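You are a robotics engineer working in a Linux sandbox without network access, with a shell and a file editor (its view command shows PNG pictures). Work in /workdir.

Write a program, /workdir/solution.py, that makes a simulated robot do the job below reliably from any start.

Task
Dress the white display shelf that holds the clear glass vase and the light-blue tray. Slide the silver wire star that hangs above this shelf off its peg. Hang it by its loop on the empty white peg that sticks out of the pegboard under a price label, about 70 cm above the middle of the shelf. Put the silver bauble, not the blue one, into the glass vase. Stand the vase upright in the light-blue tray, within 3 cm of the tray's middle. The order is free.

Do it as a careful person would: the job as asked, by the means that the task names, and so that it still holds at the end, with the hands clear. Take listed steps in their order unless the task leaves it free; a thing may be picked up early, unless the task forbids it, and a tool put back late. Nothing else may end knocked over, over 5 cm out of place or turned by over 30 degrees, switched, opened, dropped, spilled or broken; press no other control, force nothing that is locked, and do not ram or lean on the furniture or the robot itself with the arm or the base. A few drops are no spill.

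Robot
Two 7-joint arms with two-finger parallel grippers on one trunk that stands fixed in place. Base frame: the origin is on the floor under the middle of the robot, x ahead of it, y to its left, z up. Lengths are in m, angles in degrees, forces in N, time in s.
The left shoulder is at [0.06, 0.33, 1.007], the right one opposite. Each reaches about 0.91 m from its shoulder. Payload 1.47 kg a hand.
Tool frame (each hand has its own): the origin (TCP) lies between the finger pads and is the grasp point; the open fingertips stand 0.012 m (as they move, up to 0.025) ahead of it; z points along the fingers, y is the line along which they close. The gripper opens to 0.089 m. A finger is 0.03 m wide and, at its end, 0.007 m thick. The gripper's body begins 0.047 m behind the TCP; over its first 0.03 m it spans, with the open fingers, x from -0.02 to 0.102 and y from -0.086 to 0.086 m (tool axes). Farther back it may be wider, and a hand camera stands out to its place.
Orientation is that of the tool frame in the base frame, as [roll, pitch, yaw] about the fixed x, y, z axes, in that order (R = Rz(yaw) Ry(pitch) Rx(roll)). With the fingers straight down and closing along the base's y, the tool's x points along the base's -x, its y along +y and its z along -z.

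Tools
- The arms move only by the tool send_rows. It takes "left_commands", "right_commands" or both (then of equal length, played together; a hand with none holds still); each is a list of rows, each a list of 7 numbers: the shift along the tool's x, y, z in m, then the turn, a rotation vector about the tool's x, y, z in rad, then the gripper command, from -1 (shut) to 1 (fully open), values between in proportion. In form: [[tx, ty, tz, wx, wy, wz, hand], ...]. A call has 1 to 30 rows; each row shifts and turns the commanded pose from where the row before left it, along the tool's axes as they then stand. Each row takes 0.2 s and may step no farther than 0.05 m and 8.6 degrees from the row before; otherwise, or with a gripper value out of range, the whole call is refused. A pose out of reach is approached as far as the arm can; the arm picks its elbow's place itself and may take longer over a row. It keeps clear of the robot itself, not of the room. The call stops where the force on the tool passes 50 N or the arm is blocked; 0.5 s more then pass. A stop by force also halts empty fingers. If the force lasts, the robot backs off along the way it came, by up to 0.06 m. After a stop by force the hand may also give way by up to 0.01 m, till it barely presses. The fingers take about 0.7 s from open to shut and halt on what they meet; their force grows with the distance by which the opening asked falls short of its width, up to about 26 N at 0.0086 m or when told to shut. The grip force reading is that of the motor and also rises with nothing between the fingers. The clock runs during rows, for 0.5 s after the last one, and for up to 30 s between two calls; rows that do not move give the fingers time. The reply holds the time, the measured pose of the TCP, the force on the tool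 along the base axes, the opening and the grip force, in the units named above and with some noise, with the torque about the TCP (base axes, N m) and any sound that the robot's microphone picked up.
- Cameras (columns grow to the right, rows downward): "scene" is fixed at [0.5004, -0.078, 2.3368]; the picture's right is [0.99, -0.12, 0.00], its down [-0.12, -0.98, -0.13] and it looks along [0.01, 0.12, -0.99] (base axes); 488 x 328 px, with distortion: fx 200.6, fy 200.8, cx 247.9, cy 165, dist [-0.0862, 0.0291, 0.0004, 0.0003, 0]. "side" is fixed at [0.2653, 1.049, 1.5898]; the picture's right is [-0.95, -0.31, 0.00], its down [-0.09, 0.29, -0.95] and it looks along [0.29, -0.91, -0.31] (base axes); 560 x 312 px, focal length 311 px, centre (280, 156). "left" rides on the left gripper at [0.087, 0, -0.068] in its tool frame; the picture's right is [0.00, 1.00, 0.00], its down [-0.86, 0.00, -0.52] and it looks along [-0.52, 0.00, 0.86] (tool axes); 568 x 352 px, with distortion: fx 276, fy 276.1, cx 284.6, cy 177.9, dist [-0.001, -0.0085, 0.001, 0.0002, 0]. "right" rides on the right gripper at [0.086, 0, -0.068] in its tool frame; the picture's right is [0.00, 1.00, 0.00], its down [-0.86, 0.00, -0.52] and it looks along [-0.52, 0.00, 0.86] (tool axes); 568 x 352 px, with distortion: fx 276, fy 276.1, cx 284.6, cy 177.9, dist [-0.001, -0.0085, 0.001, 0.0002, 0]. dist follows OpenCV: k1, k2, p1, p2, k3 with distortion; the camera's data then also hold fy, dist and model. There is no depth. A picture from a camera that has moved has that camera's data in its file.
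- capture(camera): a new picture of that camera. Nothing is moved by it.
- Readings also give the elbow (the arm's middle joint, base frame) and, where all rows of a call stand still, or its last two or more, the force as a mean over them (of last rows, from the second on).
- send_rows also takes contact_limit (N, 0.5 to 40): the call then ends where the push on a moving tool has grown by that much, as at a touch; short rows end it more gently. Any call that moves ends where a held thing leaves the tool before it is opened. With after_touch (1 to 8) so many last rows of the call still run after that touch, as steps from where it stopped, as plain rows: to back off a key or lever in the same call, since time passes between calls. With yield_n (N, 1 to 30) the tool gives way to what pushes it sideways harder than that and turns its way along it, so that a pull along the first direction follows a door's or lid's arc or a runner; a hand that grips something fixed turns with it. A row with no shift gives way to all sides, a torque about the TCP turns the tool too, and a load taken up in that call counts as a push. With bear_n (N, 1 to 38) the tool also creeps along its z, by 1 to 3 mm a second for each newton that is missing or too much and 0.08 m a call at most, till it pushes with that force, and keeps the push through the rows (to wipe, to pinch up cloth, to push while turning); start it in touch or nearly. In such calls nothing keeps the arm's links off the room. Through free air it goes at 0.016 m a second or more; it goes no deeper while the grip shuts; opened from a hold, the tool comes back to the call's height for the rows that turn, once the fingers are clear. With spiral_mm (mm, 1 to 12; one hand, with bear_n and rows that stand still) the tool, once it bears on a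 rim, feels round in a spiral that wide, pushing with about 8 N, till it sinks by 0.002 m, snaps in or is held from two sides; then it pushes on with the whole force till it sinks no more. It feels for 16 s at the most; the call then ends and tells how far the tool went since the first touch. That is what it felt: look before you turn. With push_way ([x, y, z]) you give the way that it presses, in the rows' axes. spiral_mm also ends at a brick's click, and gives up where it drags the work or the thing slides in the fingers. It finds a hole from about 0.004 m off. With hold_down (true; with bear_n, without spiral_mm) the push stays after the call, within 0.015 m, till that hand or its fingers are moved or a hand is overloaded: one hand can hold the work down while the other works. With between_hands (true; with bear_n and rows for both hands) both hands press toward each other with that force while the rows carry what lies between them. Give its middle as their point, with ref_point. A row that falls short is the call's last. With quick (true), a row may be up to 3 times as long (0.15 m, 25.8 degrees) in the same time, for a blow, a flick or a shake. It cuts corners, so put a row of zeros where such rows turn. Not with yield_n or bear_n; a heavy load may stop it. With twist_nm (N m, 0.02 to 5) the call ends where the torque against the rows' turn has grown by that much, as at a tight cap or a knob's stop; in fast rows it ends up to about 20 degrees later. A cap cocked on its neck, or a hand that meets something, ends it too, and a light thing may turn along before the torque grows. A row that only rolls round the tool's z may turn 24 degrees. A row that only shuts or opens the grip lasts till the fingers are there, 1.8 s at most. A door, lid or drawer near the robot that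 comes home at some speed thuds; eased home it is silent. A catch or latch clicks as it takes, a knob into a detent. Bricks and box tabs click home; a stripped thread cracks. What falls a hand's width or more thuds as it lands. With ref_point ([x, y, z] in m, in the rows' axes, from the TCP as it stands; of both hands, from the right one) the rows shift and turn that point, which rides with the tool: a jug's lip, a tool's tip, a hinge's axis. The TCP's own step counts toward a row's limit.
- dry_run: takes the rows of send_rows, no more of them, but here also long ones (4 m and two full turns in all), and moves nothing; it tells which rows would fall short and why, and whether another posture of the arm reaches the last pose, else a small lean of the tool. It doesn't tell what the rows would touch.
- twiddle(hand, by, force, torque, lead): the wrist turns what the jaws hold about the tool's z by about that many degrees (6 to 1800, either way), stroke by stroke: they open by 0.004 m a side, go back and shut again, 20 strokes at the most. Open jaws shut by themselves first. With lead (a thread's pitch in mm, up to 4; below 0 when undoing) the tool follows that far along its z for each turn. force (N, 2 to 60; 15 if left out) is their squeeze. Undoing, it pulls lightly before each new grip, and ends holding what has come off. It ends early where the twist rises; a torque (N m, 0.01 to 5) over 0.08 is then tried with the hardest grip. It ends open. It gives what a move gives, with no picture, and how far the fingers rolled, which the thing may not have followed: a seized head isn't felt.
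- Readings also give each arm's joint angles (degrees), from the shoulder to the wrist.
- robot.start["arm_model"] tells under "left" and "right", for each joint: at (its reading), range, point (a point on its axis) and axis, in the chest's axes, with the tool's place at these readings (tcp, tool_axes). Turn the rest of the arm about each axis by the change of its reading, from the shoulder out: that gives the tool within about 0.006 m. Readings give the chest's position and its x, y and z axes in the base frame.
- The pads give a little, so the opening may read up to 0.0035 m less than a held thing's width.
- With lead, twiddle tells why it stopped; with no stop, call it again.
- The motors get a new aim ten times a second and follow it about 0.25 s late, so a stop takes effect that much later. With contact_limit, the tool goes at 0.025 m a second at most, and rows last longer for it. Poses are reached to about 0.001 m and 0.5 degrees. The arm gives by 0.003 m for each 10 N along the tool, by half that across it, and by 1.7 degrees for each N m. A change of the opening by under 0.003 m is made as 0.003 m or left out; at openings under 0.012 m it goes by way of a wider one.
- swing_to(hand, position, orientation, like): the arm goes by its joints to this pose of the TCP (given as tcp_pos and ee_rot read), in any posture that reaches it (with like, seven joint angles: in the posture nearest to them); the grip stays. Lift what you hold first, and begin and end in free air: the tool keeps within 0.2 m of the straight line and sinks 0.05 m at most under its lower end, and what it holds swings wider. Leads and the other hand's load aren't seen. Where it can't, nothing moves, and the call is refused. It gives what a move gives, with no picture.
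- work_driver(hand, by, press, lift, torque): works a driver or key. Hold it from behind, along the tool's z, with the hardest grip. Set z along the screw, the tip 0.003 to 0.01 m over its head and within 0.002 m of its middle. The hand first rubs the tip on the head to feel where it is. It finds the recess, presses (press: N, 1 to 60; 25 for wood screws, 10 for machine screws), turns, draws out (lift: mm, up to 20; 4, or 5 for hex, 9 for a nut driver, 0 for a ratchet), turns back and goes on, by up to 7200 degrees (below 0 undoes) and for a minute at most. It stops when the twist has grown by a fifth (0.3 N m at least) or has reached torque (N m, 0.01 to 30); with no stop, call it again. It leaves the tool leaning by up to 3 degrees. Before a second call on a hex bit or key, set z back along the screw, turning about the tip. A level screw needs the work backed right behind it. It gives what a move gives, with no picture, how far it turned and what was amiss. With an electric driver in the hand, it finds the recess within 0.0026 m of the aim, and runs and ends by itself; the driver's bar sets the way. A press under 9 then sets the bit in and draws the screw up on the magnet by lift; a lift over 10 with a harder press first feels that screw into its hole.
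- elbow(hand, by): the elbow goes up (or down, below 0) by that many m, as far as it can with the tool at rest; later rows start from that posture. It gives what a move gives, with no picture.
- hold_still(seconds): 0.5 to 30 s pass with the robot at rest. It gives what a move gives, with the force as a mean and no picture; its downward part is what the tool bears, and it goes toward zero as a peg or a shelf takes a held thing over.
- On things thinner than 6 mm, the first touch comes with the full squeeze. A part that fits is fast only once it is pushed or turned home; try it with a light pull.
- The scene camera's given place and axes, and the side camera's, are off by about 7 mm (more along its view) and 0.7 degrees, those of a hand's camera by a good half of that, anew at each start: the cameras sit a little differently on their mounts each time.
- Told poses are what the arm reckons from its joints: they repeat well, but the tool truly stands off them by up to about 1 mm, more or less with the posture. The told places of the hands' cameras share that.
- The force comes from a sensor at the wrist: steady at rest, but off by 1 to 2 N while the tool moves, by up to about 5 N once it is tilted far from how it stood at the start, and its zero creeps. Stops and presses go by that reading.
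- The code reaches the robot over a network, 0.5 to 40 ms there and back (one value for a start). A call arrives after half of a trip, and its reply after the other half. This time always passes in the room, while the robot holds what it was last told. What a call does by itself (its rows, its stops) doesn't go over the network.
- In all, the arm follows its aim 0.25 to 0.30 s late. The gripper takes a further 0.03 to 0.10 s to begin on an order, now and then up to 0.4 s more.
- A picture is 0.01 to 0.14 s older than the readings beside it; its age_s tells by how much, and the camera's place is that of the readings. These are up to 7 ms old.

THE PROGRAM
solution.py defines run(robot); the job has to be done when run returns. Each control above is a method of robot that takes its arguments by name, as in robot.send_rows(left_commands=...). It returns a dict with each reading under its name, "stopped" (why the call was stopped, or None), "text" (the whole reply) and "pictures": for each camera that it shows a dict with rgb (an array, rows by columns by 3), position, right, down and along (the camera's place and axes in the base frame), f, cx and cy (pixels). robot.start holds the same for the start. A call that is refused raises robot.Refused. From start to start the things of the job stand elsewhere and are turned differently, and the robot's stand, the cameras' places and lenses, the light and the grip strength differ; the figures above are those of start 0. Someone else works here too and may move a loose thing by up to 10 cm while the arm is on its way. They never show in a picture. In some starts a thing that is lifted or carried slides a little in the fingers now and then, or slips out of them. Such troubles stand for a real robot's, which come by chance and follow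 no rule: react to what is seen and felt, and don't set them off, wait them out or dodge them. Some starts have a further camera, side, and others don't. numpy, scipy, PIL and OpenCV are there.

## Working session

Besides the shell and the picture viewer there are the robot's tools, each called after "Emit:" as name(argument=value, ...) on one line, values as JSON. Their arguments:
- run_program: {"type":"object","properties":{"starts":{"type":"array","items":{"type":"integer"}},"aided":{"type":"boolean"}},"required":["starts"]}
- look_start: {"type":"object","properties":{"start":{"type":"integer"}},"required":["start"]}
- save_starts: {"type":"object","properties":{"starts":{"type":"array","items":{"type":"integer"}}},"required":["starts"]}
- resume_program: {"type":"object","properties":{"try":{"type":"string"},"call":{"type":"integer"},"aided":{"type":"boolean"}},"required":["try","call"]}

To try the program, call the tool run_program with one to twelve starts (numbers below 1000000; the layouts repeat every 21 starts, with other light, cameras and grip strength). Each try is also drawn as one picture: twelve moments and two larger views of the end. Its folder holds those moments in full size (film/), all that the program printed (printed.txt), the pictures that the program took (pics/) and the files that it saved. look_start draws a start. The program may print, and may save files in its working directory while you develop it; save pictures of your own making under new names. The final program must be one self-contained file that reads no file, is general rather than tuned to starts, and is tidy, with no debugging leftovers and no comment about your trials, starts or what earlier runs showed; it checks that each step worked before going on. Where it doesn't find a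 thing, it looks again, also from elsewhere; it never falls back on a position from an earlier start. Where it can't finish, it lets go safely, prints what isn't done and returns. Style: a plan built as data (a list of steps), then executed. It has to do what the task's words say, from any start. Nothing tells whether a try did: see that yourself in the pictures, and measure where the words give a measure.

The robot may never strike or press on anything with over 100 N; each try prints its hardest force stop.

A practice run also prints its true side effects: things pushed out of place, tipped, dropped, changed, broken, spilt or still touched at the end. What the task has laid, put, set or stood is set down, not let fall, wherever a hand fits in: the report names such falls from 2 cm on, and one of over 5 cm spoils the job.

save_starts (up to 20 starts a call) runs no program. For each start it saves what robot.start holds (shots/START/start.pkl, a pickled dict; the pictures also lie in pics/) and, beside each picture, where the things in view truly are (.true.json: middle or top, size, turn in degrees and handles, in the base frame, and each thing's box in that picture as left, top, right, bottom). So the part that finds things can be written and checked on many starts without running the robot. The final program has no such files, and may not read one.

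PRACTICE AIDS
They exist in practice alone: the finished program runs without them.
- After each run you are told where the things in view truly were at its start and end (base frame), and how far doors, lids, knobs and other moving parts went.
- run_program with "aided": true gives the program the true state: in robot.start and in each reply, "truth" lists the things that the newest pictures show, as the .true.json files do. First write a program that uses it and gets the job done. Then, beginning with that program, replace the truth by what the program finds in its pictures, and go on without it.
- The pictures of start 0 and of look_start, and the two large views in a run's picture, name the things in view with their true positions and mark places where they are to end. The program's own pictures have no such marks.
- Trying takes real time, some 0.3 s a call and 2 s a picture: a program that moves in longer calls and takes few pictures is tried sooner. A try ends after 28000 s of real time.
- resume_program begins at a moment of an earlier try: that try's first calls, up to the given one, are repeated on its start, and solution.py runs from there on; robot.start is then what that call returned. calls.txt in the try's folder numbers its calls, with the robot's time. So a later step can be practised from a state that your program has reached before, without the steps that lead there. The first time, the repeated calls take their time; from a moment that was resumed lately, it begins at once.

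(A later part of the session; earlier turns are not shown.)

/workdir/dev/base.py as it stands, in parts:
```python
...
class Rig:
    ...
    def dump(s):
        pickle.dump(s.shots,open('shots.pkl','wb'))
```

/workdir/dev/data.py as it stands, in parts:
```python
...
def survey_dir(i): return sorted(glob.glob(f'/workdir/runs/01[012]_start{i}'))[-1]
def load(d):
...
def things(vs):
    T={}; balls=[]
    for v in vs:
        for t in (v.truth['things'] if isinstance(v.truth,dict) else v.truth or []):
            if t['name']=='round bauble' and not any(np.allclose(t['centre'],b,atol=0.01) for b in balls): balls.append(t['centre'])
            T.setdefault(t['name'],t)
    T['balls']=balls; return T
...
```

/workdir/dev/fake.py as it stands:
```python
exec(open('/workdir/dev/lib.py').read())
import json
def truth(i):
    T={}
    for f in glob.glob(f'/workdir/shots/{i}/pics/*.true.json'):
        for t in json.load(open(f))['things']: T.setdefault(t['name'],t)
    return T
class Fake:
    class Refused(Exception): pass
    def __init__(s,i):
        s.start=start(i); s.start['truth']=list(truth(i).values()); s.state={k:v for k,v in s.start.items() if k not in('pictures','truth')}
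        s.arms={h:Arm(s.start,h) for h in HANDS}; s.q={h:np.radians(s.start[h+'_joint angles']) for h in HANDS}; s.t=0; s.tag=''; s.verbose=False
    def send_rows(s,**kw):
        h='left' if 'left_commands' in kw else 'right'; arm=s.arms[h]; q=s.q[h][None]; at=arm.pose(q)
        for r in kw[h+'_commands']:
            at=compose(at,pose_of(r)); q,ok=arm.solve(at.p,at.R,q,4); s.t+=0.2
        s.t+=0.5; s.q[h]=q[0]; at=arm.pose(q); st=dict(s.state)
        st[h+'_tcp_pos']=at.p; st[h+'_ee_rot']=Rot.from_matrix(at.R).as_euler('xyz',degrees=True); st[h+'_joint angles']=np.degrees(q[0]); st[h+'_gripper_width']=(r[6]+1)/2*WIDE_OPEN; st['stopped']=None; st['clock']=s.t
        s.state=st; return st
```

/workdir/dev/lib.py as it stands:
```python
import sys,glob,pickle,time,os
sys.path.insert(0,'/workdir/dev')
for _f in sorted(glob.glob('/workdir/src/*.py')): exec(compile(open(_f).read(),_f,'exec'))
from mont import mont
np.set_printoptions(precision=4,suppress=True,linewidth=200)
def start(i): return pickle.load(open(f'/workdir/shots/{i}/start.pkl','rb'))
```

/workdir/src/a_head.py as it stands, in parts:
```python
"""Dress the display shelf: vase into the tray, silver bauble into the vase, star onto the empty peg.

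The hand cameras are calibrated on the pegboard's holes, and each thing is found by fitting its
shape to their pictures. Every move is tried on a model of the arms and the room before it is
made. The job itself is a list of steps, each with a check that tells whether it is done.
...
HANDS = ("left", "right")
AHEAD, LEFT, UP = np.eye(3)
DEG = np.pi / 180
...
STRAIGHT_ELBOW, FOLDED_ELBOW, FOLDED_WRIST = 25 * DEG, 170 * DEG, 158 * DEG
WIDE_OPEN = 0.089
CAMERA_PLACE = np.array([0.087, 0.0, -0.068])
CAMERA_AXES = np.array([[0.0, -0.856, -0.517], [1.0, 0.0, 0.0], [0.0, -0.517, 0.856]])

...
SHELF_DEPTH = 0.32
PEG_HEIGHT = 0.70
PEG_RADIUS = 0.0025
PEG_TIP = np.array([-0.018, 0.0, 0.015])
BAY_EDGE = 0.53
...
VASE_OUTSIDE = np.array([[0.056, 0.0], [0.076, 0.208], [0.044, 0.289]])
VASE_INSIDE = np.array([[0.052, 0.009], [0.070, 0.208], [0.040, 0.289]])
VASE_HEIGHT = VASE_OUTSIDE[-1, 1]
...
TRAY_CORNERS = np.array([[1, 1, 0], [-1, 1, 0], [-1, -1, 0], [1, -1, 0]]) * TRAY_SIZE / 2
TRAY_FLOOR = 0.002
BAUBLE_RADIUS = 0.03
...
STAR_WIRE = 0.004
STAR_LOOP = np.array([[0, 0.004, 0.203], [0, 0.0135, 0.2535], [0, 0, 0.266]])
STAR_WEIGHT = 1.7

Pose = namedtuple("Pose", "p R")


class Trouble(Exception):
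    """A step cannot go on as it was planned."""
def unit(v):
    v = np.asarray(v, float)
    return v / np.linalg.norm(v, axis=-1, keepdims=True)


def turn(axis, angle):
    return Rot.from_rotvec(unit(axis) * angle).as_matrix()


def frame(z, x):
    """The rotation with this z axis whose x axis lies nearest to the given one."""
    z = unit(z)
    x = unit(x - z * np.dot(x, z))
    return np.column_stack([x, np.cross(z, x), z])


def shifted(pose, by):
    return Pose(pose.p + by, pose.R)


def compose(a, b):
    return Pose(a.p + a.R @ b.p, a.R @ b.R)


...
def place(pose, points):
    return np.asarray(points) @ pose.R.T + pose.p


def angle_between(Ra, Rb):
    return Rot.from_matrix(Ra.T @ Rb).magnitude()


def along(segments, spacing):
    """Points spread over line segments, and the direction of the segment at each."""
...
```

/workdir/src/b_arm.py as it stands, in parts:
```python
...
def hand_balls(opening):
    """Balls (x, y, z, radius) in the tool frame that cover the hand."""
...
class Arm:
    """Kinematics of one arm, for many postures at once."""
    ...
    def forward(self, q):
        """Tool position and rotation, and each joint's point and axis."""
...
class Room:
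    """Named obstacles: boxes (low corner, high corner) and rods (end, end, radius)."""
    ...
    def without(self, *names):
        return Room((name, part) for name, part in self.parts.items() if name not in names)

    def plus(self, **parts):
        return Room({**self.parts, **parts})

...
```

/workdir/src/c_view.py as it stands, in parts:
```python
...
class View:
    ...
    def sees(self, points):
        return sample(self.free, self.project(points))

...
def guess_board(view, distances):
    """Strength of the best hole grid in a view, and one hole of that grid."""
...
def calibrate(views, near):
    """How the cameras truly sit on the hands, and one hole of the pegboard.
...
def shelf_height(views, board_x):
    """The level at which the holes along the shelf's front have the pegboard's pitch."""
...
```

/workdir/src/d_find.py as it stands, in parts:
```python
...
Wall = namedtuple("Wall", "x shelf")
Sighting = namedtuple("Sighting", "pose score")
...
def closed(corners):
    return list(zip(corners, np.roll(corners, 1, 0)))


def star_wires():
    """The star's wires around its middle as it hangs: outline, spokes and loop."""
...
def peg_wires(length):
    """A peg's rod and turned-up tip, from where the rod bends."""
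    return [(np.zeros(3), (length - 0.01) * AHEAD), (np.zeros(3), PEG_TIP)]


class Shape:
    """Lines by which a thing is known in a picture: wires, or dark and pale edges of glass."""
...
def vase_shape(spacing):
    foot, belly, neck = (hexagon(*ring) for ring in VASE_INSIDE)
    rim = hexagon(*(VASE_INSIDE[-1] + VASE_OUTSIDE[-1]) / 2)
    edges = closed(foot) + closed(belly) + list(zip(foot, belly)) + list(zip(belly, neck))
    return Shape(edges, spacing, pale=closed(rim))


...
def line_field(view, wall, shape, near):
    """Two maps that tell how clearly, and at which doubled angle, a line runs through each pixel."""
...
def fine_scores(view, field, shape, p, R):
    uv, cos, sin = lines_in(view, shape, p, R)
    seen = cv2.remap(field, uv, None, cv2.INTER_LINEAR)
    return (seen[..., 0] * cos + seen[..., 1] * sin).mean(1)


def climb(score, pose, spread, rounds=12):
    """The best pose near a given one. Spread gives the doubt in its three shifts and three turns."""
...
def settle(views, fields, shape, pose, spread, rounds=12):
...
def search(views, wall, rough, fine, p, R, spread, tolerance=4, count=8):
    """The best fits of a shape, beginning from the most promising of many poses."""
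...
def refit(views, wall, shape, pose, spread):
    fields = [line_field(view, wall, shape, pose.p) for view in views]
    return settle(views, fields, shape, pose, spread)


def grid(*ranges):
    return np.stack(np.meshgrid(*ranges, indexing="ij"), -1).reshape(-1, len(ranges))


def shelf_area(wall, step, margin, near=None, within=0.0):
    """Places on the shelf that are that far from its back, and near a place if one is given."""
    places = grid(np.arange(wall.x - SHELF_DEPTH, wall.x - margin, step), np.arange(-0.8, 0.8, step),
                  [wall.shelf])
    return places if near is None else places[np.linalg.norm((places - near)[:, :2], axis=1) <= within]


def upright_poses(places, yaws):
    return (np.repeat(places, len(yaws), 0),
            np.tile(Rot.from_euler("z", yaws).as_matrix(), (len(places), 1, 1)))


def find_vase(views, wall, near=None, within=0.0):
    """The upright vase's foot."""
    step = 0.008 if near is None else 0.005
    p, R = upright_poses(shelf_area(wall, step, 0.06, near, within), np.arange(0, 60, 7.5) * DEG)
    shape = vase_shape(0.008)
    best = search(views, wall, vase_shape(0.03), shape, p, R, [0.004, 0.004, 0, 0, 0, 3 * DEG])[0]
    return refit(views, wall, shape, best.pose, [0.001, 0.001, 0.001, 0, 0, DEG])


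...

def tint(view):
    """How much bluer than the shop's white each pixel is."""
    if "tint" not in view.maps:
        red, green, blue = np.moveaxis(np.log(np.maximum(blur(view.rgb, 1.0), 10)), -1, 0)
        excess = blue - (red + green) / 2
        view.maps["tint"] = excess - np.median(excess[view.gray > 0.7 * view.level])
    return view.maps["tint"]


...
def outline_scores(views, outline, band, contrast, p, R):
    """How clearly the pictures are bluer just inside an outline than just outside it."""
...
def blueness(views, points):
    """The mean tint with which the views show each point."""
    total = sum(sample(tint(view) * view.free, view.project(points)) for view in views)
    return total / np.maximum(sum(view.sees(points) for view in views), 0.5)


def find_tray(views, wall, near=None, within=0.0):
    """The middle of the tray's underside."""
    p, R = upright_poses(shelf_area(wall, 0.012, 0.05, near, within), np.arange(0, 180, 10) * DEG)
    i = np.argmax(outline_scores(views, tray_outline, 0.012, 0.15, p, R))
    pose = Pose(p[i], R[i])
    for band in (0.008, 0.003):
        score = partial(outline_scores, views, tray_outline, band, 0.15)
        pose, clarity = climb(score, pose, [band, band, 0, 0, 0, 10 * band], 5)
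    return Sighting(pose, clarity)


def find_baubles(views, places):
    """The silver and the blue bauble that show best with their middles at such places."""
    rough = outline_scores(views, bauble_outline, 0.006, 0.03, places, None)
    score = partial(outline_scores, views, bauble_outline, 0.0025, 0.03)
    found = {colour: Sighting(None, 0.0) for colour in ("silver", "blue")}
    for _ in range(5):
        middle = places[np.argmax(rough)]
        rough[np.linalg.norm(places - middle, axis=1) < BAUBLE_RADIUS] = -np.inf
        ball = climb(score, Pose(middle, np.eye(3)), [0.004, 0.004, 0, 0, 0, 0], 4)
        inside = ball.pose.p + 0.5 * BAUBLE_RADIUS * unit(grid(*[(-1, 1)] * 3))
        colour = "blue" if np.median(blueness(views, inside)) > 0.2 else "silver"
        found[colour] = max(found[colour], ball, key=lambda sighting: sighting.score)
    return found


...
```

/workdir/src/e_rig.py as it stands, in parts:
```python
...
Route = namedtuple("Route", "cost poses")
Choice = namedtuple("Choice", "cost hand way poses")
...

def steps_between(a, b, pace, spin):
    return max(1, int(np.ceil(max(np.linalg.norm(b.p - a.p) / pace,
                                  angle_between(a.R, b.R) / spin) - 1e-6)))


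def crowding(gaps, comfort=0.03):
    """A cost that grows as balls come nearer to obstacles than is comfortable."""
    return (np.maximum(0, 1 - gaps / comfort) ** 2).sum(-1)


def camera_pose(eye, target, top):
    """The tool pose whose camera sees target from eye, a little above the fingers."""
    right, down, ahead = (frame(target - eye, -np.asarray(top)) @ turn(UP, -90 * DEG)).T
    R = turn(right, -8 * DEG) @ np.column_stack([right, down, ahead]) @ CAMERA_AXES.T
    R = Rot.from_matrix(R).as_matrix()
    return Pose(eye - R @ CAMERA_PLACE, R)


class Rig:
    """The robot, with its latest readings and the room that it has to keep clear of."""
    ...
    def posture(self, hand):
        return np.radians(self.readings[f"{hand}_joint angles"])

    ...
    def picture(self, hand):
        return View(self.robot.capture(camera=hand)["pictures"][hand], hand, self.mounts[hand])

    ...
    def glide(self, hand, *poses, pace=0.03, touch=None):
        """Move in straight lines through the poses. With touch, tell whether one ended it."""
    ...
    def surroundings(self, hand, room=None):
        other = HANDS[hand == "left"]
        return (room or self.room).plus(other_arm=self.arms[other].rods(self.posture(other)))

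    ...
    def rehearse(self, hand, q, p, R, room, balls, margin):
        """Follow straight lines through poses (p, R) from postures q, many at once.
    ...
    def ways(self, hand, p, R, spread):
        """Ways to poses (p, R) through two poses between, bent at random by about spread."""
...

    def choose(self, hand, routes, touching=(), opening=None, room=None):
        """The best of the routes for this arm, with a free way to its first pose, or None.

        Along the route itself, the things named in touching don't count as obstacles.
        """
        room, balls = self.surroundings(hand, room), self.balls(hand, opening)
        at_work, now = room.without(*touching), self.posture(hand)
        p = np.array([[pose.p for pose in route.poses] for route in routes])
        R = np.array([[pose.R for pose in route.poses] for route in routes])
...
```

```bash
cd /workdir; python3 - <<'E'
exec(open('/workdir/dev/fake.py').read())
s=start(0); a=Arm(s,'left')
print(np.degrees(a.low).round(),np.degrees(a.high).round())
q=a.q0.copy(); 
for e in (0,15,25,34,45,60,90,150,160,170):
    q[3]=e*DEG; tcp,rot,pts,ax=a.forward(q); print(e,np.linalg.norm(pts[0,5]-pts[0,1]).round(3),np.linalg.norm(pts[0,5]-a.shoulder).round(3),((pts[0,5]-tcp[0])@rot[0]).round(3))
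print(a.points.round(3),a.axes.round(2))
for i in range(21):
    T=truth(i); print(i,'X %.2f'%(T['picture peg']['top'][0]+0.11),'peg %.2f'%T['picture peg']['top'][1],'vase',T['faceted glass vase']['centre'][:2],'tray',T['weighing tray floor']['top'][:2],T['weighing tray floor']['yaw'],'ball',T['round bauble']['centre'][:2])
E
```

```text
[-175. -116. -175.   25. -175.  -95. -175.] [175. 118. 175. 170. 175. 158. 175.]
0 0.636 0.636 [ 0.053  0.055 -0.247]
15 0.647 0.647 [ 0.053  0.055 -0.247]
25 0.649 0.649 [ 0.053  0.055 -0.247]
34 0.646 0.646 [ 0.053  0.055 -0.247]
45 0.637 0.637 [ 0.053  0.055 -0.247]
60 0.615 0.615 [ 0.053  0.055 -0.247]
90 0.542 0.542 [ 0.053  0.055 -0.247]
150 0.293 0.293 [ 0.053  0.055 -0.247]
160 0.242 0.242 [ 0.053  0.055 -0.247]
170 0.191 0.191 [ 0.053  0.055 -0.247]
[[0.06  0.33  1.007]
 [0.06  0.33  1.007]
 [0.049 0.558 1.19 ]
 [0.078 0.532 1.225]
 [0.275 0.384 1.476]
 [0.275 0.384 1.476]
 [0.327 0.329 1.379]] [[ 0.    0.   -1.  ]
 [ 1.    0.05  0.  ]
 [ 0.04 -0.78 -0.63]
 [ 0.82  0.38 -0.42]
 [-0.57  0.59 -0.57]
 [ 0.72  0.69 -0.  ]
 [ 0.    0.    1.  ]]
0 X 0.80 peg -0.01 vase [0.557, -0.455] tray [0.599, -0.022] 7.0 ball [0.59, 0.142]
1 X 0.80 peg -0.06 vase [0.601, -0.467] tray [0.684, -0.247] -162.0 ball [0.669, -0.094]
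2 X 0.80 peg 0.09 vase [0.705, -0.325] tray [0.654, -0.109] 92.0 ball [0.751, 0.205]
3 X 0.80 peg -0.01 vase [0.554, -0.375] tray [0.547, -0.097] -176.0 ball [0.682, 0.332]
4 X 0.70 peg 0.14 vase [0.558, -0.318] tray [0.486, 0.087] 91.0 ball [0.622, 0.054]
5 X 0.80 peg 0.09 vase [0.63, -0.321] tray [0.586, 0.034] -35.0 ball [0.73, -0.132]
6 X 0.75 peg 0.04 vase [0.499, -0.36] tray [0.531, -0.08] -30.0 ball [0.703, -0.096]
7 X 0.75 peg 0.04 vase [0.554, -0.289] tray [0.503, 0.068] 173.0 ball [0.61, 0.271]
8 X 0.70 peg 0.04 vase [0.487, -0.388] tray [0.469, -0.212] -90.0 ball [0.625, -0.092]
9 X 0.75 peg -0.01 vase [0.554, -0.375] tray [0.5, -0.147] 173.0 ball [0.541, 0.05]
10 X 0.70 peg -0.06 vase [0.462, -0.501] tray [0.605, -0.295] 2.0 ball [0.56, -0.113]
11 X 0.75 peg -0.01 vase [0.583, -0.378] tray [0.568, -0.051] 178.0 ball [0.558, 0.118]
12 X 0.90 peg 0.04 vase [0.766, -0.384] tray [0.735, -0.178] -156.0 ball [0.752, 0.138]
13 X 0.80 peg 0.04 vase [0.61, -0.091] tray [0.618, 0.111] 7.0 ball [0.645, 0.263]
14 X 0.75 peg 0.09 vase [0.608, -0.351] tray [0.514, 0.177] 180.0 ball [0.682, 0.043]
15 X 0.75 peg -0.01 vase [0.581, -0.467] tray [0.582, -0.267] 155.0 ball [0.627, -0.069]
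16 X 0.85 peg 0.04 vase [0.769, -0.248] tray [0.738, -0.038] -44.0 ball [0.72, 0.152]
17 X 0.80 peg 0.04 vase [0.648, -0.402] tray [0.633, -0.163] -20.0 ball [0.637, 0.029]
18 X 0.75 peg 0.04 vase [0.669, -0.243] tray [0.521, 0.041] -179.0 ball [0.618, 0.357]
19 X 0.75 peg -0.01 vase [0.57, -0.448] tray [0.577, -0.171] -65.0 ball [0.625, 0.031]
20 X 0.80 peg 0.09 vase [0.568, -0.269] tray [0.575, -0.024] 85.0 ball [0.755, 0.162]
```

```bash
cd /workdir; python3 - <<'E'
s=open('src/a_head.py').read()
s=s.replace("WIDE_OPEN = 0.089\n","WIDE_OPEN = 0.089\nHAND_LENGTH, REACH = 0.247, 0.72\n")
s=s.replace("STAR_WEIGHT = 1.7\n","STAR_WEIGHT = 1.7\nSTAR_EYE = STAR_LOOP[1, 2] * UP\nSTAR_APEX = 0.2605 * UP\nMOVED = 0.13\n")
s=s.replace('''def compose(a, b):''','''def backed(pose, by):
    """A tool pose drawn back along the fingers."""
    return shifted(pose, -by * pose.R[:, 2])


def compose(a, b):''')
open('src/a_head.py','w').write(s)

s=open('src/d_find.py').read()
s=s.replace('''def shelf_area(wall, step, margin, near=None, within=0.0):
    """Places on the shelf that are that far from its back, and near a place if one is given."""
    places = grid(np.arange(wall.x - SHELF_DEPTH, wall.x - margin, step), np.arange(-0.8, 0.8, step),
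                  [wall.shelf])
    return places if near is None else places[np.linalg.norm((places - near)[:, :2], axis=1) <= within]
''','''def shelf_area(wall, step, margin, near):
    """Places on the shelf that are that far from its back, and near a pose if one is given."""
    places = grid(np.arange(wall.x - SHELF_DEPTH, wall.x - margin, step), np.arange(-0.9, 0.9, step),
                  [wall.shelf])
    return places[np.linalg.norm((places - near.p)[:, :2], axis=1) <= MOVED] if near else places
''')
a=s.index('def find_vase('); b=s.index('def tint(')
s=s[:a]+'''def find_vase(views, wall, near):
    """The upright vase's foot."""
    places = shelf_area(wall, 0.005 if near else 0.008, 0.06, near)
    p, R = upright_poses(places, np.arange(0, 60, 7.5) * DEG)
    best = search(views, wall, vase_shape(0.03), VASE, p, R, [0.004, 0.004, 0, 0, 0, 3 * DEG])[0]
    return refit(views, wall, VASE, best.pose, [0.001, 0.001, 0.001, 0, 0, DEG])


def find_star(views, wall, near):
    """The middle of the star, hanging flat in front of the pegboard."""
    if near:
        aside = np.arange(-0.024, 0.025, 0.004)
        p = near.p + grid(np.arange(-MOVED, MOVED, 0.008), aside, aside)
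    else:
        p = grid(wall.x - np.arange(0.04, 0.32, 0.02), np.arange(-0.6, 0.8, 0.012),
                 wall.shelf + np.arange(0.25, 0.7, 0.012))
    R = np.broadcast_to(np.eye(3), (len(p), 3, 3))
    rough = Shape(star_wires()[:20], 0.03 if near else 0.06, STAR_WIRE)
    best = search(views, wall, rough, STAR, p, R, [0.008, 0.005, 0.005, DEG, DEG, 2 * DEG], 5, 4)[0]
    return refit(views, wall, STAR, best.pose, [0.002, 0.002, 0.002, DEG, DEG, DEG])


def find_held(views, wall, shape, expected, tool):
    """A thing that may have slid or turned between the pads since it stood as expected."""
    slides = np.arange(-0.015, 0.016, 0.005)
    x, z, angles = grid(slides, slides, np.arange(-20, 21, 1.0) * DEG).T
    turns = Rot.from_rotvec(np.outer(angles, tool.R[:, 1])).as_matrix()
    p = tool.p + turns @ (expected.p - tool.p) + np.outer(x, tool.R[:, 0]) + np.outer(z, tool.R[:, 2])
    best = search(views, wall, shape, shape, p, turns @ expected.R, [0.003] * 3 + [DEG] * 3, 5, 4)[0]
    return refit(views, wall, shape, best.pose, [0.001] * 3 + [DEG / 2] * 3)


def find_rods(views, wall, ys, zs, count):
    """Points on rods that stick out of the pegboard within these ranges, the clearest first."""
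    p = grid([wall.x - 0.18], ys, zs)
    R = np.broadcast_to(np.eye(3), (len(p), 3, 3))
    rod = Shape(peg_wires(0.18)[:1], 0.005, 2 * PEG_RADIUS)
    return search(views, wall, rod, rod, p, R, [0, 0.002, 0.002, 0, 0, 0], 2, count)


def find_peg(views, wall, near):
    """Where the rod of the peg that runs near a pose bends up into its tip."""
    def peg(length):
        bend = Pose(np.r_[wall.x - length, rod[1:]], np.eye(3))
        return Shape(peg_wires(length), 0.003, 2 * PEG_RADIUS), bend

    def evidence(length):
        shape, bend = peg(length)
        return len(shape.points) * sum(
            fine_scores(view, field, shape, bend.p[None], bend.R[None])[0]
            - 0.4 * view.sees(place(bend, shape.points)).mean() for view, field in zip(views, fields))

    aside = np.arange(-0.04, 0.041, 0.002)
    rod = find_rods(views, wall, near.p[1] + aside, near.p[2] + aside / 2, 3)[0].pose.p
    fields = [line_field(view, wall, peg(0.18)[0], rod) for view in views]
    length = max(np.arange(0.10, 0.36, 0.001), key=evidence)
    return settle(views, fields, *peg(length), [0.001, 0.001, 0.001, 0, 0, 0], rounds=5)


'''+s[b:]
s=s.replace('def find_tray(views, wall, near=None, within=0.0):','def find_tray(views, wall, near):').replace('0.05, near, within)','0.05, near)')
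a=s.index('def find_baubles('); 
s=s[:a]+'''def find_bauble(views, wall, near, blue=False):
    """The middle of the silver bauble on the shelf, or of the blue one."""
    places = shelf_area(wall, 0.006, 0.025, near) + BAUBLE_RADIUS * UP
    inside = places[:, None] + 0.5 * BAUBLE_RADIUS * unit(grid(*[(-1, 1)] * 3))
    rough = outline_scores(views, bauble_outline, 0.006, 0.03, places, None)
    rough[(np.median(blueness(views, inside), 1) > 0.2) != blue] = -np.inf
    score, found = partial(outline_scores, views, bauble_outline, 0.0025, 0.03), []
    for _ in range(5):
        middle = places[np.argmax(rough)]
        rough[np.linalg.norm(places - middle, axis=1) < BAUBLE_RADIUS] = -np.inf
        ball = climb(score, Pose(middle, np.eye(3)), [0.003, 0.003, 0, 0, 0, 0], 4)
        if (np.median(blueness(views, inside[0] - places[0] + ball.pose.p)) > 0.2) == blue:
            found.append(ball)
    return max(found, key=lambda ball: ball.score, default=Sighting(None, 0.0))


VASE = vase_shape(0.008)
STAR = Shape(star_wires(), 0.008, STAR_WIRE)

# For each thing: how it is found, and the least score at which a find is believed.
FINDERS = {
    "vase": (find_vase, 0.27),
    "tray": (find_tray, 0.6),
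    "silver bauble": (find_bauble, 0.42),
    "blue bauble": (partial(find_bauble, blue=True), 0.7),
    "star": (find_star, 0.35),
    "old peg": (find_peg, 0.6),
    "new peg": (find_peg, 0.9),
}
'''
open('src/d_find.py','w').write(s)

s=open('src/e_rig.py').read()
a=s.index('    def choose(')
s=s[:a]+'''    def screen(self, hand, routes, room, balls):
        """The routes' poses as arrays, and a lower bound on the cost of each."""
        p = np.array([[pose.p for pose in route.poses] for route in routes])
        R = np.array([[pose.R for pose in route.poses] for route in routes])
        stretch = np.linalg.norm(p - HAND_LENGTH * R[..., 2] - self.arms[hand].shoulder, axis=2).max(1)
        least = np.full(len(routes), np.inf)
        i = np.flatnonzero(stretch < REACH)
        gaps = room.gaps(balls[:, :3] @ np.swapaxes(R[i], -1, -2) + p[i, :, None], balls[:, 3]).min(1)
        least[i] = np.where(gaps.min(1) > 0.002, crowding(gaps), np.inf)
        return p, R, least + [route.cost for route in routes]

    def choose(self, hand, routes, touching=(), opening=None, room=None):
        """The best of the routes for this arm, with a free way to its first pose, or None.

        Along the route itself, the things named in touching don't count as obstacles.
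        """
        room, balls = self.surroundings(hand, room), self.balls(hand, opening)
        at_work, now = room.without(*touching), self.posture(hand)
        p, R, least = self.screen(hand, routes, at_work, balls)
        first = balls[:, :3] @ np.swapaxes(R[:, 0], 1, 2) + p[:, :1]
        margins = np.minimum(0.015, room.gaps(first, balls[:, 3]).min(1) - 0.002)
        least[margins <= 0] = np.inf
        order = np.argsort(least)[:np.isfinite(least).sum()]
        best = None
        for spread, k in itertools.product((0.4, 0.8), range(0, min(len(order), 400), 40)):
            if best and best.cost < least[order[k]] + 2.5 + k / 40:
                continue
            index = np.resize(order[k:k + 40], 400)
            i, way_p, way_R, length = self.ways(hand, p[index, 0], R[index, 0], spread)
            j, q, cost = self.rehearse(hand, np.tile(now, (len(i), 1)), way_p[i], way_R[i],
                                       room, balls, margins[index[i]])
            i = i[j]
            j, _, more = self.rehearse(hand, q, p[index[i]], R[index[i]], at_work, balls, 0.002)
            i = i[j]
            total = [routes[n].cost for n in index[i]] + 0.2 * length[i] + 0.5 * cost[j] + more
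            if len(i) and (not best or total.min() < best.cost):
                i = i[np.argmin(total)]
                way = [Pose(*pose) for pose in zip(way_p[i, 1:], way_R[i, 1:])]
                best = Choice(total.min(), hand, way, routes[index[i]].poses)
        return best

    def choose_among(self, hands, routes, **options):
        choices = [self.choose(hand, routes, **options) for hand in hands if routes]
        return min(filter(None, choices), key=lambda choice: choice.cost, default=None)

    def go_on(self, hand, routes, touching=()):
        """The poses of the best route that begins about where the hand is, or None."""
        now, room = self.pose(hand), self.surroundings(hand).without(*touching)
        routes = [Route(cost + angle_between(now.R, poses[0].R) / (3 * DEG), [now, *poses])
                  for cost, poses in routes if np.linalg.norm(poses[0].p - now.p) < 0.03
                  and angle_between(now.R, poses[0].R) < 12 * DEG]
        if not routes:
            return None
        p, R, least = self.screen(hand, routes, room, self.balls(hand))
        i = np.flatnonzero(np.isfinite(least))
        q = np.tile(self.posture(hand), (len(i), 1))
        j, _, cost = self.rehearse(hand, q, p[i], R[i], room, self.balls(hand), 0.002)
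        costs = cost + [routes[n].cost for n in i[j]]
        return routes[i[j][np.argmin(costs)]].poses[1:] if len(j) else None

    def travel(self, choice):
        """Bring the arm to the first pose of the chosen route."""
        self.glide(choice.hand, *choice.way, pace=0.045)

    def look(self, hands, target, offset, top=None):
        """A view of target from about that offset, or None if no camera can be brought there.

        If top is given, that direction is to point up in the picture.
        """
        target, offset, routes = np.array(target, float), np.array(offset, float), []
        blinds = self.surroundings(hands[0], Room()) if len(hands) == 1 else Room()
        for stray in np.linspace(0, 1, 200) ** 0.7:
            miss = self.random.normal(0, 0.3 * stray, 3)
            roll = self.random.normal(0, 0.7 * stray)
            eye = target + offset + np.linalg.norm(offset) * miss
            up = self.random.normal(size=3) if top is None else turn(offset, roll) @ top
            hidden = blinds.gaps(np.linspace(eye, target, 12)[:-2], 0.0).min() < 0.02
            cost = 8 * np.linalg.norm(miss) + 5 * hidden + (0 if top is None else abs(roll))
            routes.append(Route(cost, [camera_pose(eye, target, up)]))
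        choice = self.choose_among(hands, routes)
        if choice:
            self.travel(choice)
        return choice and self.picture(choice.hand)

    def park(self, hand, rest):
        """Bring the hand to about that place, out of the other one's way."""
        if np.linalg.norm(self.pose(hand).p - rest) > 0.15:
            misses = self.random.normal(0, 0.04, (80, 3))
            fingers = unit(AHEAD - UP) + self.random.normal(0, 0.3, (80, 3))
            routes = [Route(10 * np.linalg.norm(miss), [Pose(rest + miss, frame(z, AHEAD + UP))])
                      for miss, z in zip(misses, fingers)]
            choice = self.choose(hand, routes)
            if choice:
                self.travel(choice)
'''
s=s.replace("other = HANDS[hand == \"left\"]\n        return (room or self.room).plus(other_arm=self.arms[other].rods(self.posture(other)))","rods = self.arms[other(hand)].rods(self.posture(other(hand)))\n        return (room or self.room).plus(other_arm=rods)")
s=s.replace('''def steps_between(''','''def other(hand):
    return HANDS[hand == "left"]


def steps_between(''')
open('src/e_rig.py','w').write(s)
E
cat > src/f_shop.py <<'E'
# ---------------------------------------------------------------- knowing the shelf

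LOOSE = ("vase", "tray", "silver bauble", "blue bauble")
FROM_ABOVE = ((-0.14, 0.0, 0.32), (-0.2, 0.18, 0.26), (-0.2, -0.18, 0.26))
FROM_AHEAD = ((-0.26, -0.16, 0.04), (-0.26, 0.16, 0.04), (-0.3, 0.0, 0.12))


def obstacles(name, pose, wall):
    """Boxes and rods that cover a thing."""
    p = pose.p
    if name == "vase":
        return [(p + 0.05 * UP, p + 0.2 * UP, 0.078),
                (p + (-0.048, -0.048, 0.2), p + (0.048, 0.048, VASE_HEIGHT))]
    if name == "tray":
        return [(a, b, 0.006) for a, b in closed(place(pose, TRAY_CORNERS) + 0.006 * UP)]
    if name == "star":
        corners = place(pose, grid((-0.04, 0.04), (-0.2, 0.2), (-0.17, 0.27)))
        return [(corners.min(0), corners.max(0))]
    if name.endswith("peg"):
        return [(p + a, p + b, 0.008) for a, b in peg_wires(wall.x - p[0])]
    return [(p, p + 0.015 * UP, BAUBLE_RADIUS)]


def furniture(wall, middle):
    """The pegboard, the shelves and the neighbouring goods around a shelf with that middle."""
    x, z, edge = wall.x, wall.shelf, middle - BAY_EDGE
    return {"board": [((x, -2, 0), (x + 1, 2, 3))],
            "shelf": [((x - SHELF_DEPTH, -2, 0), (x, 2, z)), ((x - 0.52, -2, 0), (x, 2, z - 0.07))],
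            "pictures": [((x - 0.35, -2, z + 0.84), (x, 2, 3))],
            "next bay": [((x - 0.35, -2, 0), (x, edge, z + 0.26)),
                         ((x - 0.41, -2, 0), (x, edge, z + 0.23)),
                         ((x - 0.35, -2, 0), (x, edge - 0.04, 3))]}


class Shop:
    """Where the shelf and the things are, and the looks that keep this up to date."""

    def __init__(self, rig):
        self.rig, self.wall, self.things = rig, None, {}

    def note(self, name, pose):
        self.things[name] = pose
        self.rig.room = self.rig.room.plus(**{name: obstacles(name, pose, self.wall)})

    def keep_off(self, depth, height):
        """Keep the arms that far from the pegboard, up to that height above the shelf."""
        x, z = self.wall
        self.rig.room = self.rig.room.plus(unseen=[((x - depth, -2, 0), (x, 2, z + height))])

    def rest(self, hand):
        side = np.sign(self.rig.arms[hand].shoulder[1])
        self.rig.park(hand, np.array([min(self.wall.x - 0.46, 0.33), 0.55 * side, self.wall.shelf + 0.42]))

    def looks(self, *requests):
        """Views for the requests that can be met, each taken only when it is asked for."""
        return filter(None, (self.rig.look(*request) for request in requests))

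    def find(self, name, views, more, near=None):
        """Find a thing in the views, taking further ones from more while it doesn't show."""
        finder, enough = FINDERS[name]
        views = list(views)
        for extra in itertools.chain([[]], ([view] for view in more)):
            views += extra
            for chosen in filter(None, [views] + [extra] * (len(views) > 1)):
                pose, score = finder(chosen, self.wall, near)
                if score >= enough:
                    self.note(name, pose)
                    return pose
        raise Trouble(f"the {name} isn't to be seen")

    def spot(self, name, hands=HANDS, views=()):
        """Find a thing again near where it was, with the views at hand or new ones by the hands."""
        near = self.things[name]
        target = near.p + 0.1 * UP * (name in ("vase", "star"))
        offsets = FROM_AHEAD if name == "star" else FROM_ABOVE
        return self.find(name, views, self.looks(*[(hands, target, offset) for offset in offsets]), near)

    def survey(self):
        views = self.find_wall()
        self.find_star_and_pegs(views)
        self.scan_shelf()

    def find_wall(self):
        """Measure the pegboard, the shelf's height and the cameras' mounts. Gives the views."""
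        rig = self.rig
        first = [rig.picture(hand) for hand in HANDS]
        for raises in itertools.count():
            strength, board = max((guess_board(view, np.arange(0.55, 1.1, 0.002)) for view in first),
                                  key=lambda guess: guess[0])
            if strength > 40:
                break
            if raises == 3:
                raise Trouble("the pegboard isn't to be seen")
            for hand in HANDS:
                p, R = rig.pose(hand)
                rig.glide(hand, Pose(p - 0.02 * AHEAD, turn(LEFT, -15 * DEG) @ R))
                first.append(rig.picture(hand))
        x, z = self.wall = Wall(board[0], shelf_height(first, board[0]))
        rig.room = rig.room.plus(**furniture(self.wall, -1.0))
        self.keep_off(0.35, 2.0)
        for hand in HANDS:
            excess = rig.pose(hand).p[0] - (x - 0.44)
            if excess > 0:
                rig.glide(hand, shifted(rig.pose(hand), -excess * AHEAD))
        left, right = ["left"], ["right"]
        requests = [(left, (x - 0.2, 0.40, z + 0.54), (-0.30, -0.22, 0.08), UP - 2 * LEFT),
                    (left, (x - 0.2, 0.42, z + 0.52), (-0.34, 0.0, 0.15), UP),
                    (left, (x - 0.2, 0.36, z + 0.56), (-0.28, 0.27, 0.0), UP),
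                    (right, (x - 0.1, -0.2, z + 0.35), (-0.38, 0.0, 0.2), UP + 2 * LEFT),
                    (right, (x - 0.12, 0.03, z + 0.66), (-0.34, -0.3, 0.0), UP),
                    (right, (x - 0.12, 0.03, z + 0.66), (-0.33, -0.1, -0.25))]
        views = []
        for last in (False, False, True):
            views += self.looks(*requests)
            try:
                rig.mounts, board = calibrate(first + views, x)
                break
            except Trouble:
                if last:
                    raise
                requests = [request[:3] for request in requests]
        self.wall = Wall(board[0], shelf_height(first + views, board[0]))
        return views

    def find_star_and_pegs(self, views):
        x, z = self.wall
        more = self.looks(*[(HANDS, (x - 0.2, y, z + 0.5), offset)
                            for offset in FROM_AHEAD for y in (0.4, 0.0, -0.4)])
        loop = self.find("star", views, more).p + STAR_APEX
        ys = np.arange(-0.6, 0.8, 0.004)
        rods = find_rods(views, self.wall, ys[np.abs(ys - loop[1]) > 0.15],
                         z + PEG_HEIGHT + np.arange(-0.05, 0.05, 0.004), 8)
        self.note("old peg", Pose(np.r_[x - 0.33, loop[1:]], np.eye(3)))
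        for rod, last in zip(rods, [False] * (len(rods) - 1) + [True]):
            self.note("new peg", Pose(np.r_[x - 0.33, rod.pose.p[1:]], np.eye(3)))
            self.rig.room = self.rig.room.plus(**furniture(self.wall, rod.pose.p[1]))
            self.keep_off(0.33, 0.3)
            try:
                self.measure_peg("new peg", ["right"], (-0.17, -0.17, -0.06), (-0.17, 0.0, -0.18))
                break
            except Trouble:
                if last:
                    raise
        self.measure_peg("old peg", ["left"], (-0.2, 0.18, -0.02), (-0.26, -0.08, -0.12))

    def measure_peg(self, name, hands, *offsets):
        near = self.things[name]
        target = np.r_[self.wall.x - 0.17, near.p[1:]]
        views = list(self.looks(*[(hands, target, offset) for offset in offsets]))
        self.find(name, views, self.looks((HANDS, target, (-0.2, 0.1, -0.15))), near)

    def scan_shelf(self):
        """Find everything that stands on the shelf."""
        (x, z), middle = self.wall, self.things["new peg"].p[1]
        self.keep_off(0.33, 0.3)
        views = list(self.looks(
            (["left"], (x - 0.16, middle + 0.28, z), (-0.24, 0.1, 0.3)),
            *[(["right"], (x - 0.16, middle + y, z + 0.1), (-0.1, 0.0, 0.42), AHEAD)
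              for y in (0.03, -0.2, -0.4)]))
        more = self.looks(*[(HANDS, (x - 0.16, middle + y, z + 0.05), offset)
                            for offset in FROM_ABOVE[:2] for y in (0.35, 0.1, -0.15, -0.4)])
        spare = itertools.tee(more, len(LOOSE))
        for name, more in zip(LOOSE, spare):
            self.find(name, views, more)
        self.rig.room = self.rig.room.without("unseen")
E
cat > src/g_routes.py <<'E'
# ---------------------------------------------------------------- grasps and paths

Grasp = namedtuple("Grasp", "cost pose")
RIM_OPENING, WIRE_OPENING, BAUBLE_OPENING = 0.03, 0.018, 0.08
VASE_LIFT = 0.025
VASE_BALLS = np.array([[0, 0, 0.03, 0.062], [0, 0, 0.09, 0.067], [0, 0, 0.15, 0.072],
                       [0, 0, 0.208, 0.076]])


def carrying(grasps, paths, back):
    """Tool routes that take a thing with each grasp along each path, with approach and retreat."""
    routes = []
    for grasp, path in itertools.product(grasps, paths):
        tools = [compose(pose, grasp.pose) for pose in path.poses]
        routes.append(Route(grasp.cost + path.cost, [backed(tools[0], back), *tools, backed(tools[-1], back)]))
    return routes


def path_gaps(room, points, radii, poses):
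    """How near each of a thing's balls comes to an obstacle along a path."""
    stops = [place(pose, points) for pose in poses]
    swept = np.vstack([np.linspace(a, b, 12) for a, b in zip(stops, stops[1:])])
    return room.gaps(swept, radii).min(0)


def vase_grasps():
    """Pinches on each wall just under the rim, with the fingers along the wall."""
    (belly, low), (rim, high) = ((VASE_INSIDE + VASE_OUTSIDE)[1:] / 2) * [np.cos(30 * DEG), 1]
    grasps = []
    for wall, side, tilt in itertools.product(range(6), (-1, 1), (0, -10, 10, -20, 20)):
        out = turn(UP, (30 + 60 * wall) * DEG) @ AHEAD
        down = unit((belly - rim) * out + (low - high) * UP)
        R = frame(down, side * np.cross(UP, out)) @ turn(LEFT, tilt * DEG)
        grasps.append(Grasp((tilt / 10) ** 2, Pose(rim * out + high * UP + 0.008 * down, R)))
    return grasps


def vase_paths(room, start, goal, lifted=False):
    """Ways for the vase, close above the shelf, from a pose to a place, ending turned any way."""
    room, paths = room.without("vase", "tray", "shelf"), []
    yaw = np.arctan2(start.R[1, 0], start.R[0, 0])
    height = goal[2] + VASE_LIFT
    over, above = np.r_[start.p[:2], height], np.r_[goal[:2], height]
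    for swerve, rise in [(0, 0), (0.05, 0), (-0.05, 0), (0.1, 0), (-0.1, 0), (0, 0.1)]:
        places = [over + rise * UP, (over + above) / 2 + swerve * AHEAD + rise * UP,
                  above + rise * UP, above, goal]
        gap = path_gaps(room, VASE_BALLS[:, :3], VASE_BALLS[:, 3],
                        [Pose(p, np.eye(3)) for p in places[:3]]).min()
        ends = room.gaps(VASE_BALLS[:, :3] + np.array([over, goal])[:, None], VASE_BALLS[:, 3]).min()
        if gap > min(0.015, ends - 0.002):
            for spin in np.arange(-60, 61, 15) * DEG:
                turns = [turn(UP, yaw + share * spin) for share in (0, 0.5, 1, 1, 1)]
                cost = 10 * abs(swerve) + 80 * rise + abs(spin)
                paths.append(Route(cost, [start, *map(Pose, places, turns)]))
    return paths


def downward_frames():
    """Tool orientations with the fingers pointing down or slantwise down, closing level."""
    frames = []
    for tilt, heading, side in itertools.product((5, 20, 35, 50, 62), range(0, 360, 15), (-1, 1)):
        level = turn(UP, heading * DEG) @ AHEAD
        frames.append(frame(np.sin(tilt * DEG) * level - np.cos(tilt * DEG) * UP, side * (level + UP)))
    return frames


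def bauble_routes(middle):
    """Hand routes that come down on a bauble, grasp it and lift it a little."""
    routes = []
    for R in downward_frames():
        grasp = backed(Pose(middle, R), 0.006)
        routes.append(Route(0.0, [backed(grasp, 0.07), grasp, shifted(grasp, 0.04 * UP)]))
    return routes


def release_routes(mouth, held, cap):
    """Hand routes that bring a bauble down to the vase's mouth, as near as the fingers allow.

    Held is the bauble's middle in the tool frame, and cap the way its cap points there.
    """
    routes, balls = [], hand_balls(BAUBLE_OPENING)
    for R in downward_frames():
        lowest = ((balls[:, :3] - held) @ R[2] - balls[:, 3]).min()
        release = Pose(mouth + (0.006 - lowest) * UP - R @ held, R)
        askew = 0 if cap is None else np.arccos(np.clip(R[2] @ cap, -1, 1))
        routes.append(Route((askew / (25 * DEG)) ** 2, [shifted(release, 0.04 * UP), release]))
    return routes


def star_grasps():
    """Pinches on the two upright spokes, just under the wires that cross them."""
    return [Grasp(0.0, Pose(np.array([-0.005, 0, 0.052]), frame(AHEAD, side * UP))) for side in (-1, 1)]


def by_the_eye(eye, R):
    """The star's pose with the widest part of its loop at that place."""
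    return Pose(eye - R @ STAR_EYE, R)


def star_exits(star, peg):
    """Poses that lift the star on its peg and slide it off, with the rod's tip passing the loop's eye."""
    eye = star.p + star.R @ STAR_EYE + STAR_APEX - STAR_EYE + PEG_TIP[2] * UP
    return [by_the_eye(eye, star.R), by_the_eye(np.r_[peg.p[0] + PEG_TIP[0] - 0.025, eye[1:]], star.R)]


def star_entries(room, wall, peg):
    """Paths that thread the star's loop over a peg's tip and let it down, clear of what stands below."""
    room, paths = Room({name: room.parts[name] for name in LOOSE}), []
    tip, points = peg.p + PEG_TIP, along(star_wires()[:10], 0.01)[0]
    for depth, roll, yaw in itertools.product(np.arange(0.04, wall.x - peg.p[0] - 0.05, 0.02),
                                              (0, -7, 7, -14, 14), (0, -15, 15)):
        R = turn(UP, yaw * DEG) @ turn(AHEAD, roll * DEG)
        seat = peg.p + depth * AHEAD
        poses = [by_the_eye(tip - 0.03 * AHEAD, R), by_the_eye(peg.p + 0.01 * AHEAD + PEG_TIP[2] * UP, R),
                 by_the_eye(seat + 0.008 * UP, R), by_the_eye(seat + 0.008 * UP, np.eye(3)),
                 Pose(seat - STAR_APEX, np.eye(3))]
        gap = path_gaps(room, points, STAR_WIRE / 2, poses).min()
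        cost = 10 * depth + abs(roll) / 10 + abs(yaw) / 10 + 12 * max(0, 1 - gap / 0.03) ** 2
        paths.append(Route(cost, poses))
    return sorted(paths, key=lambda path: path.cost)[:30]


def star_crossings(start, entries):
    """Paths that take the star from in front of one peg across to the start of each entry."""
    paths = []
    for entry, swing in itertools.product(entries, (0, -20, 20, -40)):
        first = entry.poses[0]
        front = np.r_[min(start.p[0], first.p[0]), (start.p[1] + first.p[1]) / 2, start.p[2]]
        above = np.r_[first.p[:2], start.p[2]]
        poses = [start, Pose(front, turn(UP, swing * DEG)), Pose(above, first.R), *entry.poses]
        paths.append(Route(entry.cost + abs(swing) / 30, poses))
    return paths
E
cat > dev/f2.py <<'E'
exec(open('/workdir/dev/fake.py').read())
def setup(i):
    r=Fake(i); rig=Rig(r); T=truth(i); shop=Shop(rig); pg=np.array(T['picture peg']['top']); X=pg[0]+0.11; shop.wall=Wall(X,0.76)
    rig.room=rig.room.plus(**furniture(shop.wall,pg[1])); I=np.eye(3)
    for h in HANDS:
        ex=rig.pose(h).p[0]-(X-0.44)
        if ex>0: rig.glide(h,shifted(rig.pose(h),-ex*AHEAD))
    hub=np.array(T['wire star']['centre'])-0.0515*UP
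    shop.note('star',Pose(hub,turn(AHEAD,DEG))); shop.note('old peg',Pose(np.r_[X-0.31,(hub+STAR_APEX)[1:]],I)); shop.note('new peg',Pose(pg+[-0.11,0,-0.0035],I))
    v=T['faceted glass vase']; shop.note('vase',Pose(np.r_[v['centre'][:2],0.76],turn(UP,v['yaw']*DEG)))
    t=T['weighing tray floor']; shop.note('tray',Pose(np.r_[t['top'][:2],0.76],turn(UP,t['yaw']*DEG)))
    B=pickle.load(open('/workdir/dev/balls.pkl','rb'))[i]
    shop.note('silver bauble',Pose(np.r_[B[0][:2],0.79],I)); shop.note('blue bauble',Pose(np.r_[B[1][:2],0.79],I))
    for h in HANDS: shop.rest(h)
    return r,rig,shop
def show(c,t0):
    return 'NONE %.0fs'%(time.time()-t0) if c is None else '%s c%.1f z%s %.0fs'%(c.hand[0],c.cost,c.poses[1].R[:,2].round(1),time.time()-t0)
if __name__=='__main__':
  for i in eval(sys.argv[1]):
    r,rig,shop=setup(i); th=shop.things; goal=th['tray'].p+TRAY_FLOOR*UP; out=[]
    t0=time.time(); P=vase_paths(rig.room,th['vase'],goal); c=rig.choose_among(HANDS,carrying(vase_grasps(),P,0.06),touching=['vase'],opening=RIM_OPENING); out.append('vase p%.1f '%min(p.cost for p in P)+show(c,t0))
    for when in ('before','after'):
        if when=='after': shop.note('vase',Pose(goal,np.eye(3)))
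        t0=time.time(); o=when
        for h in HANDS:
            c2=rig.choose(h,release_routes(th['vase'].p+VASE_HEIGHT*UP,0.006*UP,None),touching=['vase'],opening=BAUBLE_OPENING)
            c=c2 and rig.choose(h,bauble_routes(th['silver bauble'].p),touching=['silver bauble'],opening=BAUBLE_OPENING)
            if c: o+=' %s %.1f+%.1f'%(h[0],c.cost,c2.cost)
        out.append(o+' %.0fs'%(time.time()-t0))
    t0=time.time(); ex=star_exits(th['star'],th['old peg']); en=star_entries(rig.room,shop.wall,th['new peg'])
    P=[Route(p.cost,[th['star'],ex[0],*p.poses]) for p in star_crossings(ex[1],en)]
    c=rig.choose_among(HANDS,carrying(star_grasps(),P,0.07),touching=['star','old peg','new peg'],opening=WIRE_OPENING); out.append('star e%.1f '%en[0].cost+show(c,t0)+(' cam %+.0f'%c.poses[1].R[2,0] if c else ''))
    print(i,' | '.join(out),flush=True)
E
python3 - <<'E'
exec(open('/workdir/dev/data.py').read())
B={}
for i in range(21):
    sh=pickle.load(open(survey_dir(i)+'/shots.pkl','rb'))
    class V: pass
    vs=[]
    for p in sh: v=V(); v.truth=p['truth']; vs.append(v)
    B[i]=things(vs)['balls']
pickle.dump(B,open('/workdir/dev/balls.pkl','wb'))
E
export OMP_NUM_THREADS=1 OPENBLAS_NUM_THREADS=1; python3 dev/f2.py "range(0,21,2)" > /tmp/a.txt 2>&1 & OMP_NUM_THREADS=1 python3 dev/f2.py "range(1,21,2)" > /tmp/b.txt 2>&1; wait; cat /tmp/a.txt /tmp/b.txt
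```

```text
0 vase p0.0 r c0.9 z[ 0.2 -0.2 -0.9] 2s | before r 1.0+0.5 1s | after l 6.5+0.9 5s | star e1.7 l c4.2 z[1. 0. 0.] 4s cam -1
2 vase p0.0 r c1.8 z[ 0.3  0.1 -0.9] 1s | before r 4.5+1.1 2s | after l 3.4+1.0 r 3.7+0.7 4s | star e0.4 l c3.8 z[1. 0. 0.] 4s cam +1
4 vase p0.0 r c1.5 z[ 0.3 -0.2 -0.9] 2s | before l 2.2+1.6 r 2.6+0.7 2s | after 1s | star e1.8 l c7.1 z[1. 0. 0.] 6s cam +1
6 vase p0.0 r c0.8 z[-0.   0.3 -0.9] 2s | before l 3.1+1.4 r 2.8+0.5 3s | after 1s | star e2.4 l c5.9 z[1. 0. 0.] 3s cam +1
8 vase p0.0 r c0.9 z[ 0.  -0.3 -0.9] 2s | before l 2.6+2.5 r 1.6+0.7 3s | after l 2.9+1.2 r 4.4+0.6 3s | star e0.4 l c5.1 z[1. 0. 0.] 5s cam -1
10 vase p0.0 r c1.4 z[ 0.2 -0.2 -0.9] 2s | before r 0.9+0.4 2s | after l 1.4+1.3 r 1.0+0.5 3s | star e0.4 l c4.3 z[1. 0. 0.] 3s cam -1
12 vase p0.0 r c2.9 z[ 0.3 -0.2 -0.9] 1s | before r 1.7+0.6 2s | after l 1.3+0.9 r 1.7+0.4 4s | star e0.4 l c2.8 z[1. 0. 0.] 3s cam +1
14 vase p0.0 r c2.3 z[ 0.3  0.2 -0.9] 1s | before l 2.6+5.4 r 2.3+1.1 3s | after l 2.7+1.6 r 1.5+0.8 3s | star e1.8 l c5.7 z[1. 0. 0.] 3s cam -1
16 vase p0.0 r c6.3 z[ 0.4  0.2 -0.9] 1s | before r 1.4+0.8 2s | after l 1.6+0.7 r 2.1+0.5 4s | star e2.3 l c4.8 z[1. 0. 0.] 2s cam -1
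18 vase p0.0 r c2.6 z[ 0.3  0.2 -0.9] 2s | before l 7.9+3.0 3s | after 2s | star e0.8 l c5.1 z[1. 0. 0.] 2s cam +1
20 vase p0.0 r c1.3 z[ 0.2  0.3 -0.9] 1s | before l 2.2+1.6 r 2.8+0.6 3s | after l 4.9+1.2 4s | star e2.2 l c5.2 z[1. 0. 0.] 3s cam +1
1 vase p0.0 r c1.0 z[ 0.3 -0.  -0.9] 1s | before r 0.9+0.6 1s | after l 1.9+1.4 r 1.7+0.3 2s | star e1.0 l c3.6 z[1. 0. 0.] 3s cam -1
3 vase p0.0 r c0.6 z[ 0.3 -0.1 -0.9] 2s | before l 4.4+1.2 3s | after l 3.8+0.8 3s | star e1.4 l c4.0 z[1. 0. 0.] 4s cam -1
5 vase p0.0 r c1.5 z[ 0.2  0.2 -0.9] 1s | before l 1.9+1.7 r 1.9+0.9 3s | after l 3.2+1.8 r 1.7+0.7 3s | star e1.7 l c4.7 z[1. 0. 0.] 4s cam +1
7 vase p0.0 r c1.0 z[-0.1  0.3 -0.9] 2s | before l 3.0+1.3 r 2.9+0.5 4s | after 4s | star e2.9 l c6.5 z[1. 0. 0.] 3s cam +1
9 vase p0.0 r c0.6 z[-0.   0.3 -0.9] 3s | before l 1.5+1.2 r 0.9+0.4 3s | after l 2.1+0.8 r 1.1+0.4 3s | star e2.0 l c5.1 z[1. 0. 0.] 3s cam -1
11 vase p0.0 r c0.7 z[ 0.2  0.3 -0.9] 2s | before l 2.1+2.5 r 1.0+0.4 3s | after l 2.7+0.8 r 2.3+0.4 5s | star e3.4 l c6.6 z[1. 0. 0.] 4s cam -1
13 vase p0.0 r c3.0 z[ 0.2  0.3 -0.9] 4s | before l 2.7+0.7 r 1.8+0.9 3s | after l 3.5+1.3 3s | star e1.9 l c4.5 z[1. 0. 0.] 4s cam -1
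15 vase p0.0 r c1.0 z[ 0.3 -0.  -0.9] 2s | before r 1.0+0.5 2s | after l 1.4+1.0 r 1.2+0.5 3s | star e0.4 l c4.0 z[1. 0. 0.] 4s cam -1
17 vase p0.0 r c1.1 z[ 0.1  0.3 -0.9] 1s | before r 1.3+0.9 1s | after l 1.3+0.9 r 1.3+0.9 2s | star e0.4 l c3.1 z[1. 0. 0.] 3s cam -1
19 vase p0.0 r c0.6 z[ 0.2  0.2 -0.9] 2s | before r 1.1+0.6 1s | after l 1.9+0.9 r 1.6+0.5 3s | star e2.1 l c5.8 z[1. 0. 0.] 3s cam -1
```

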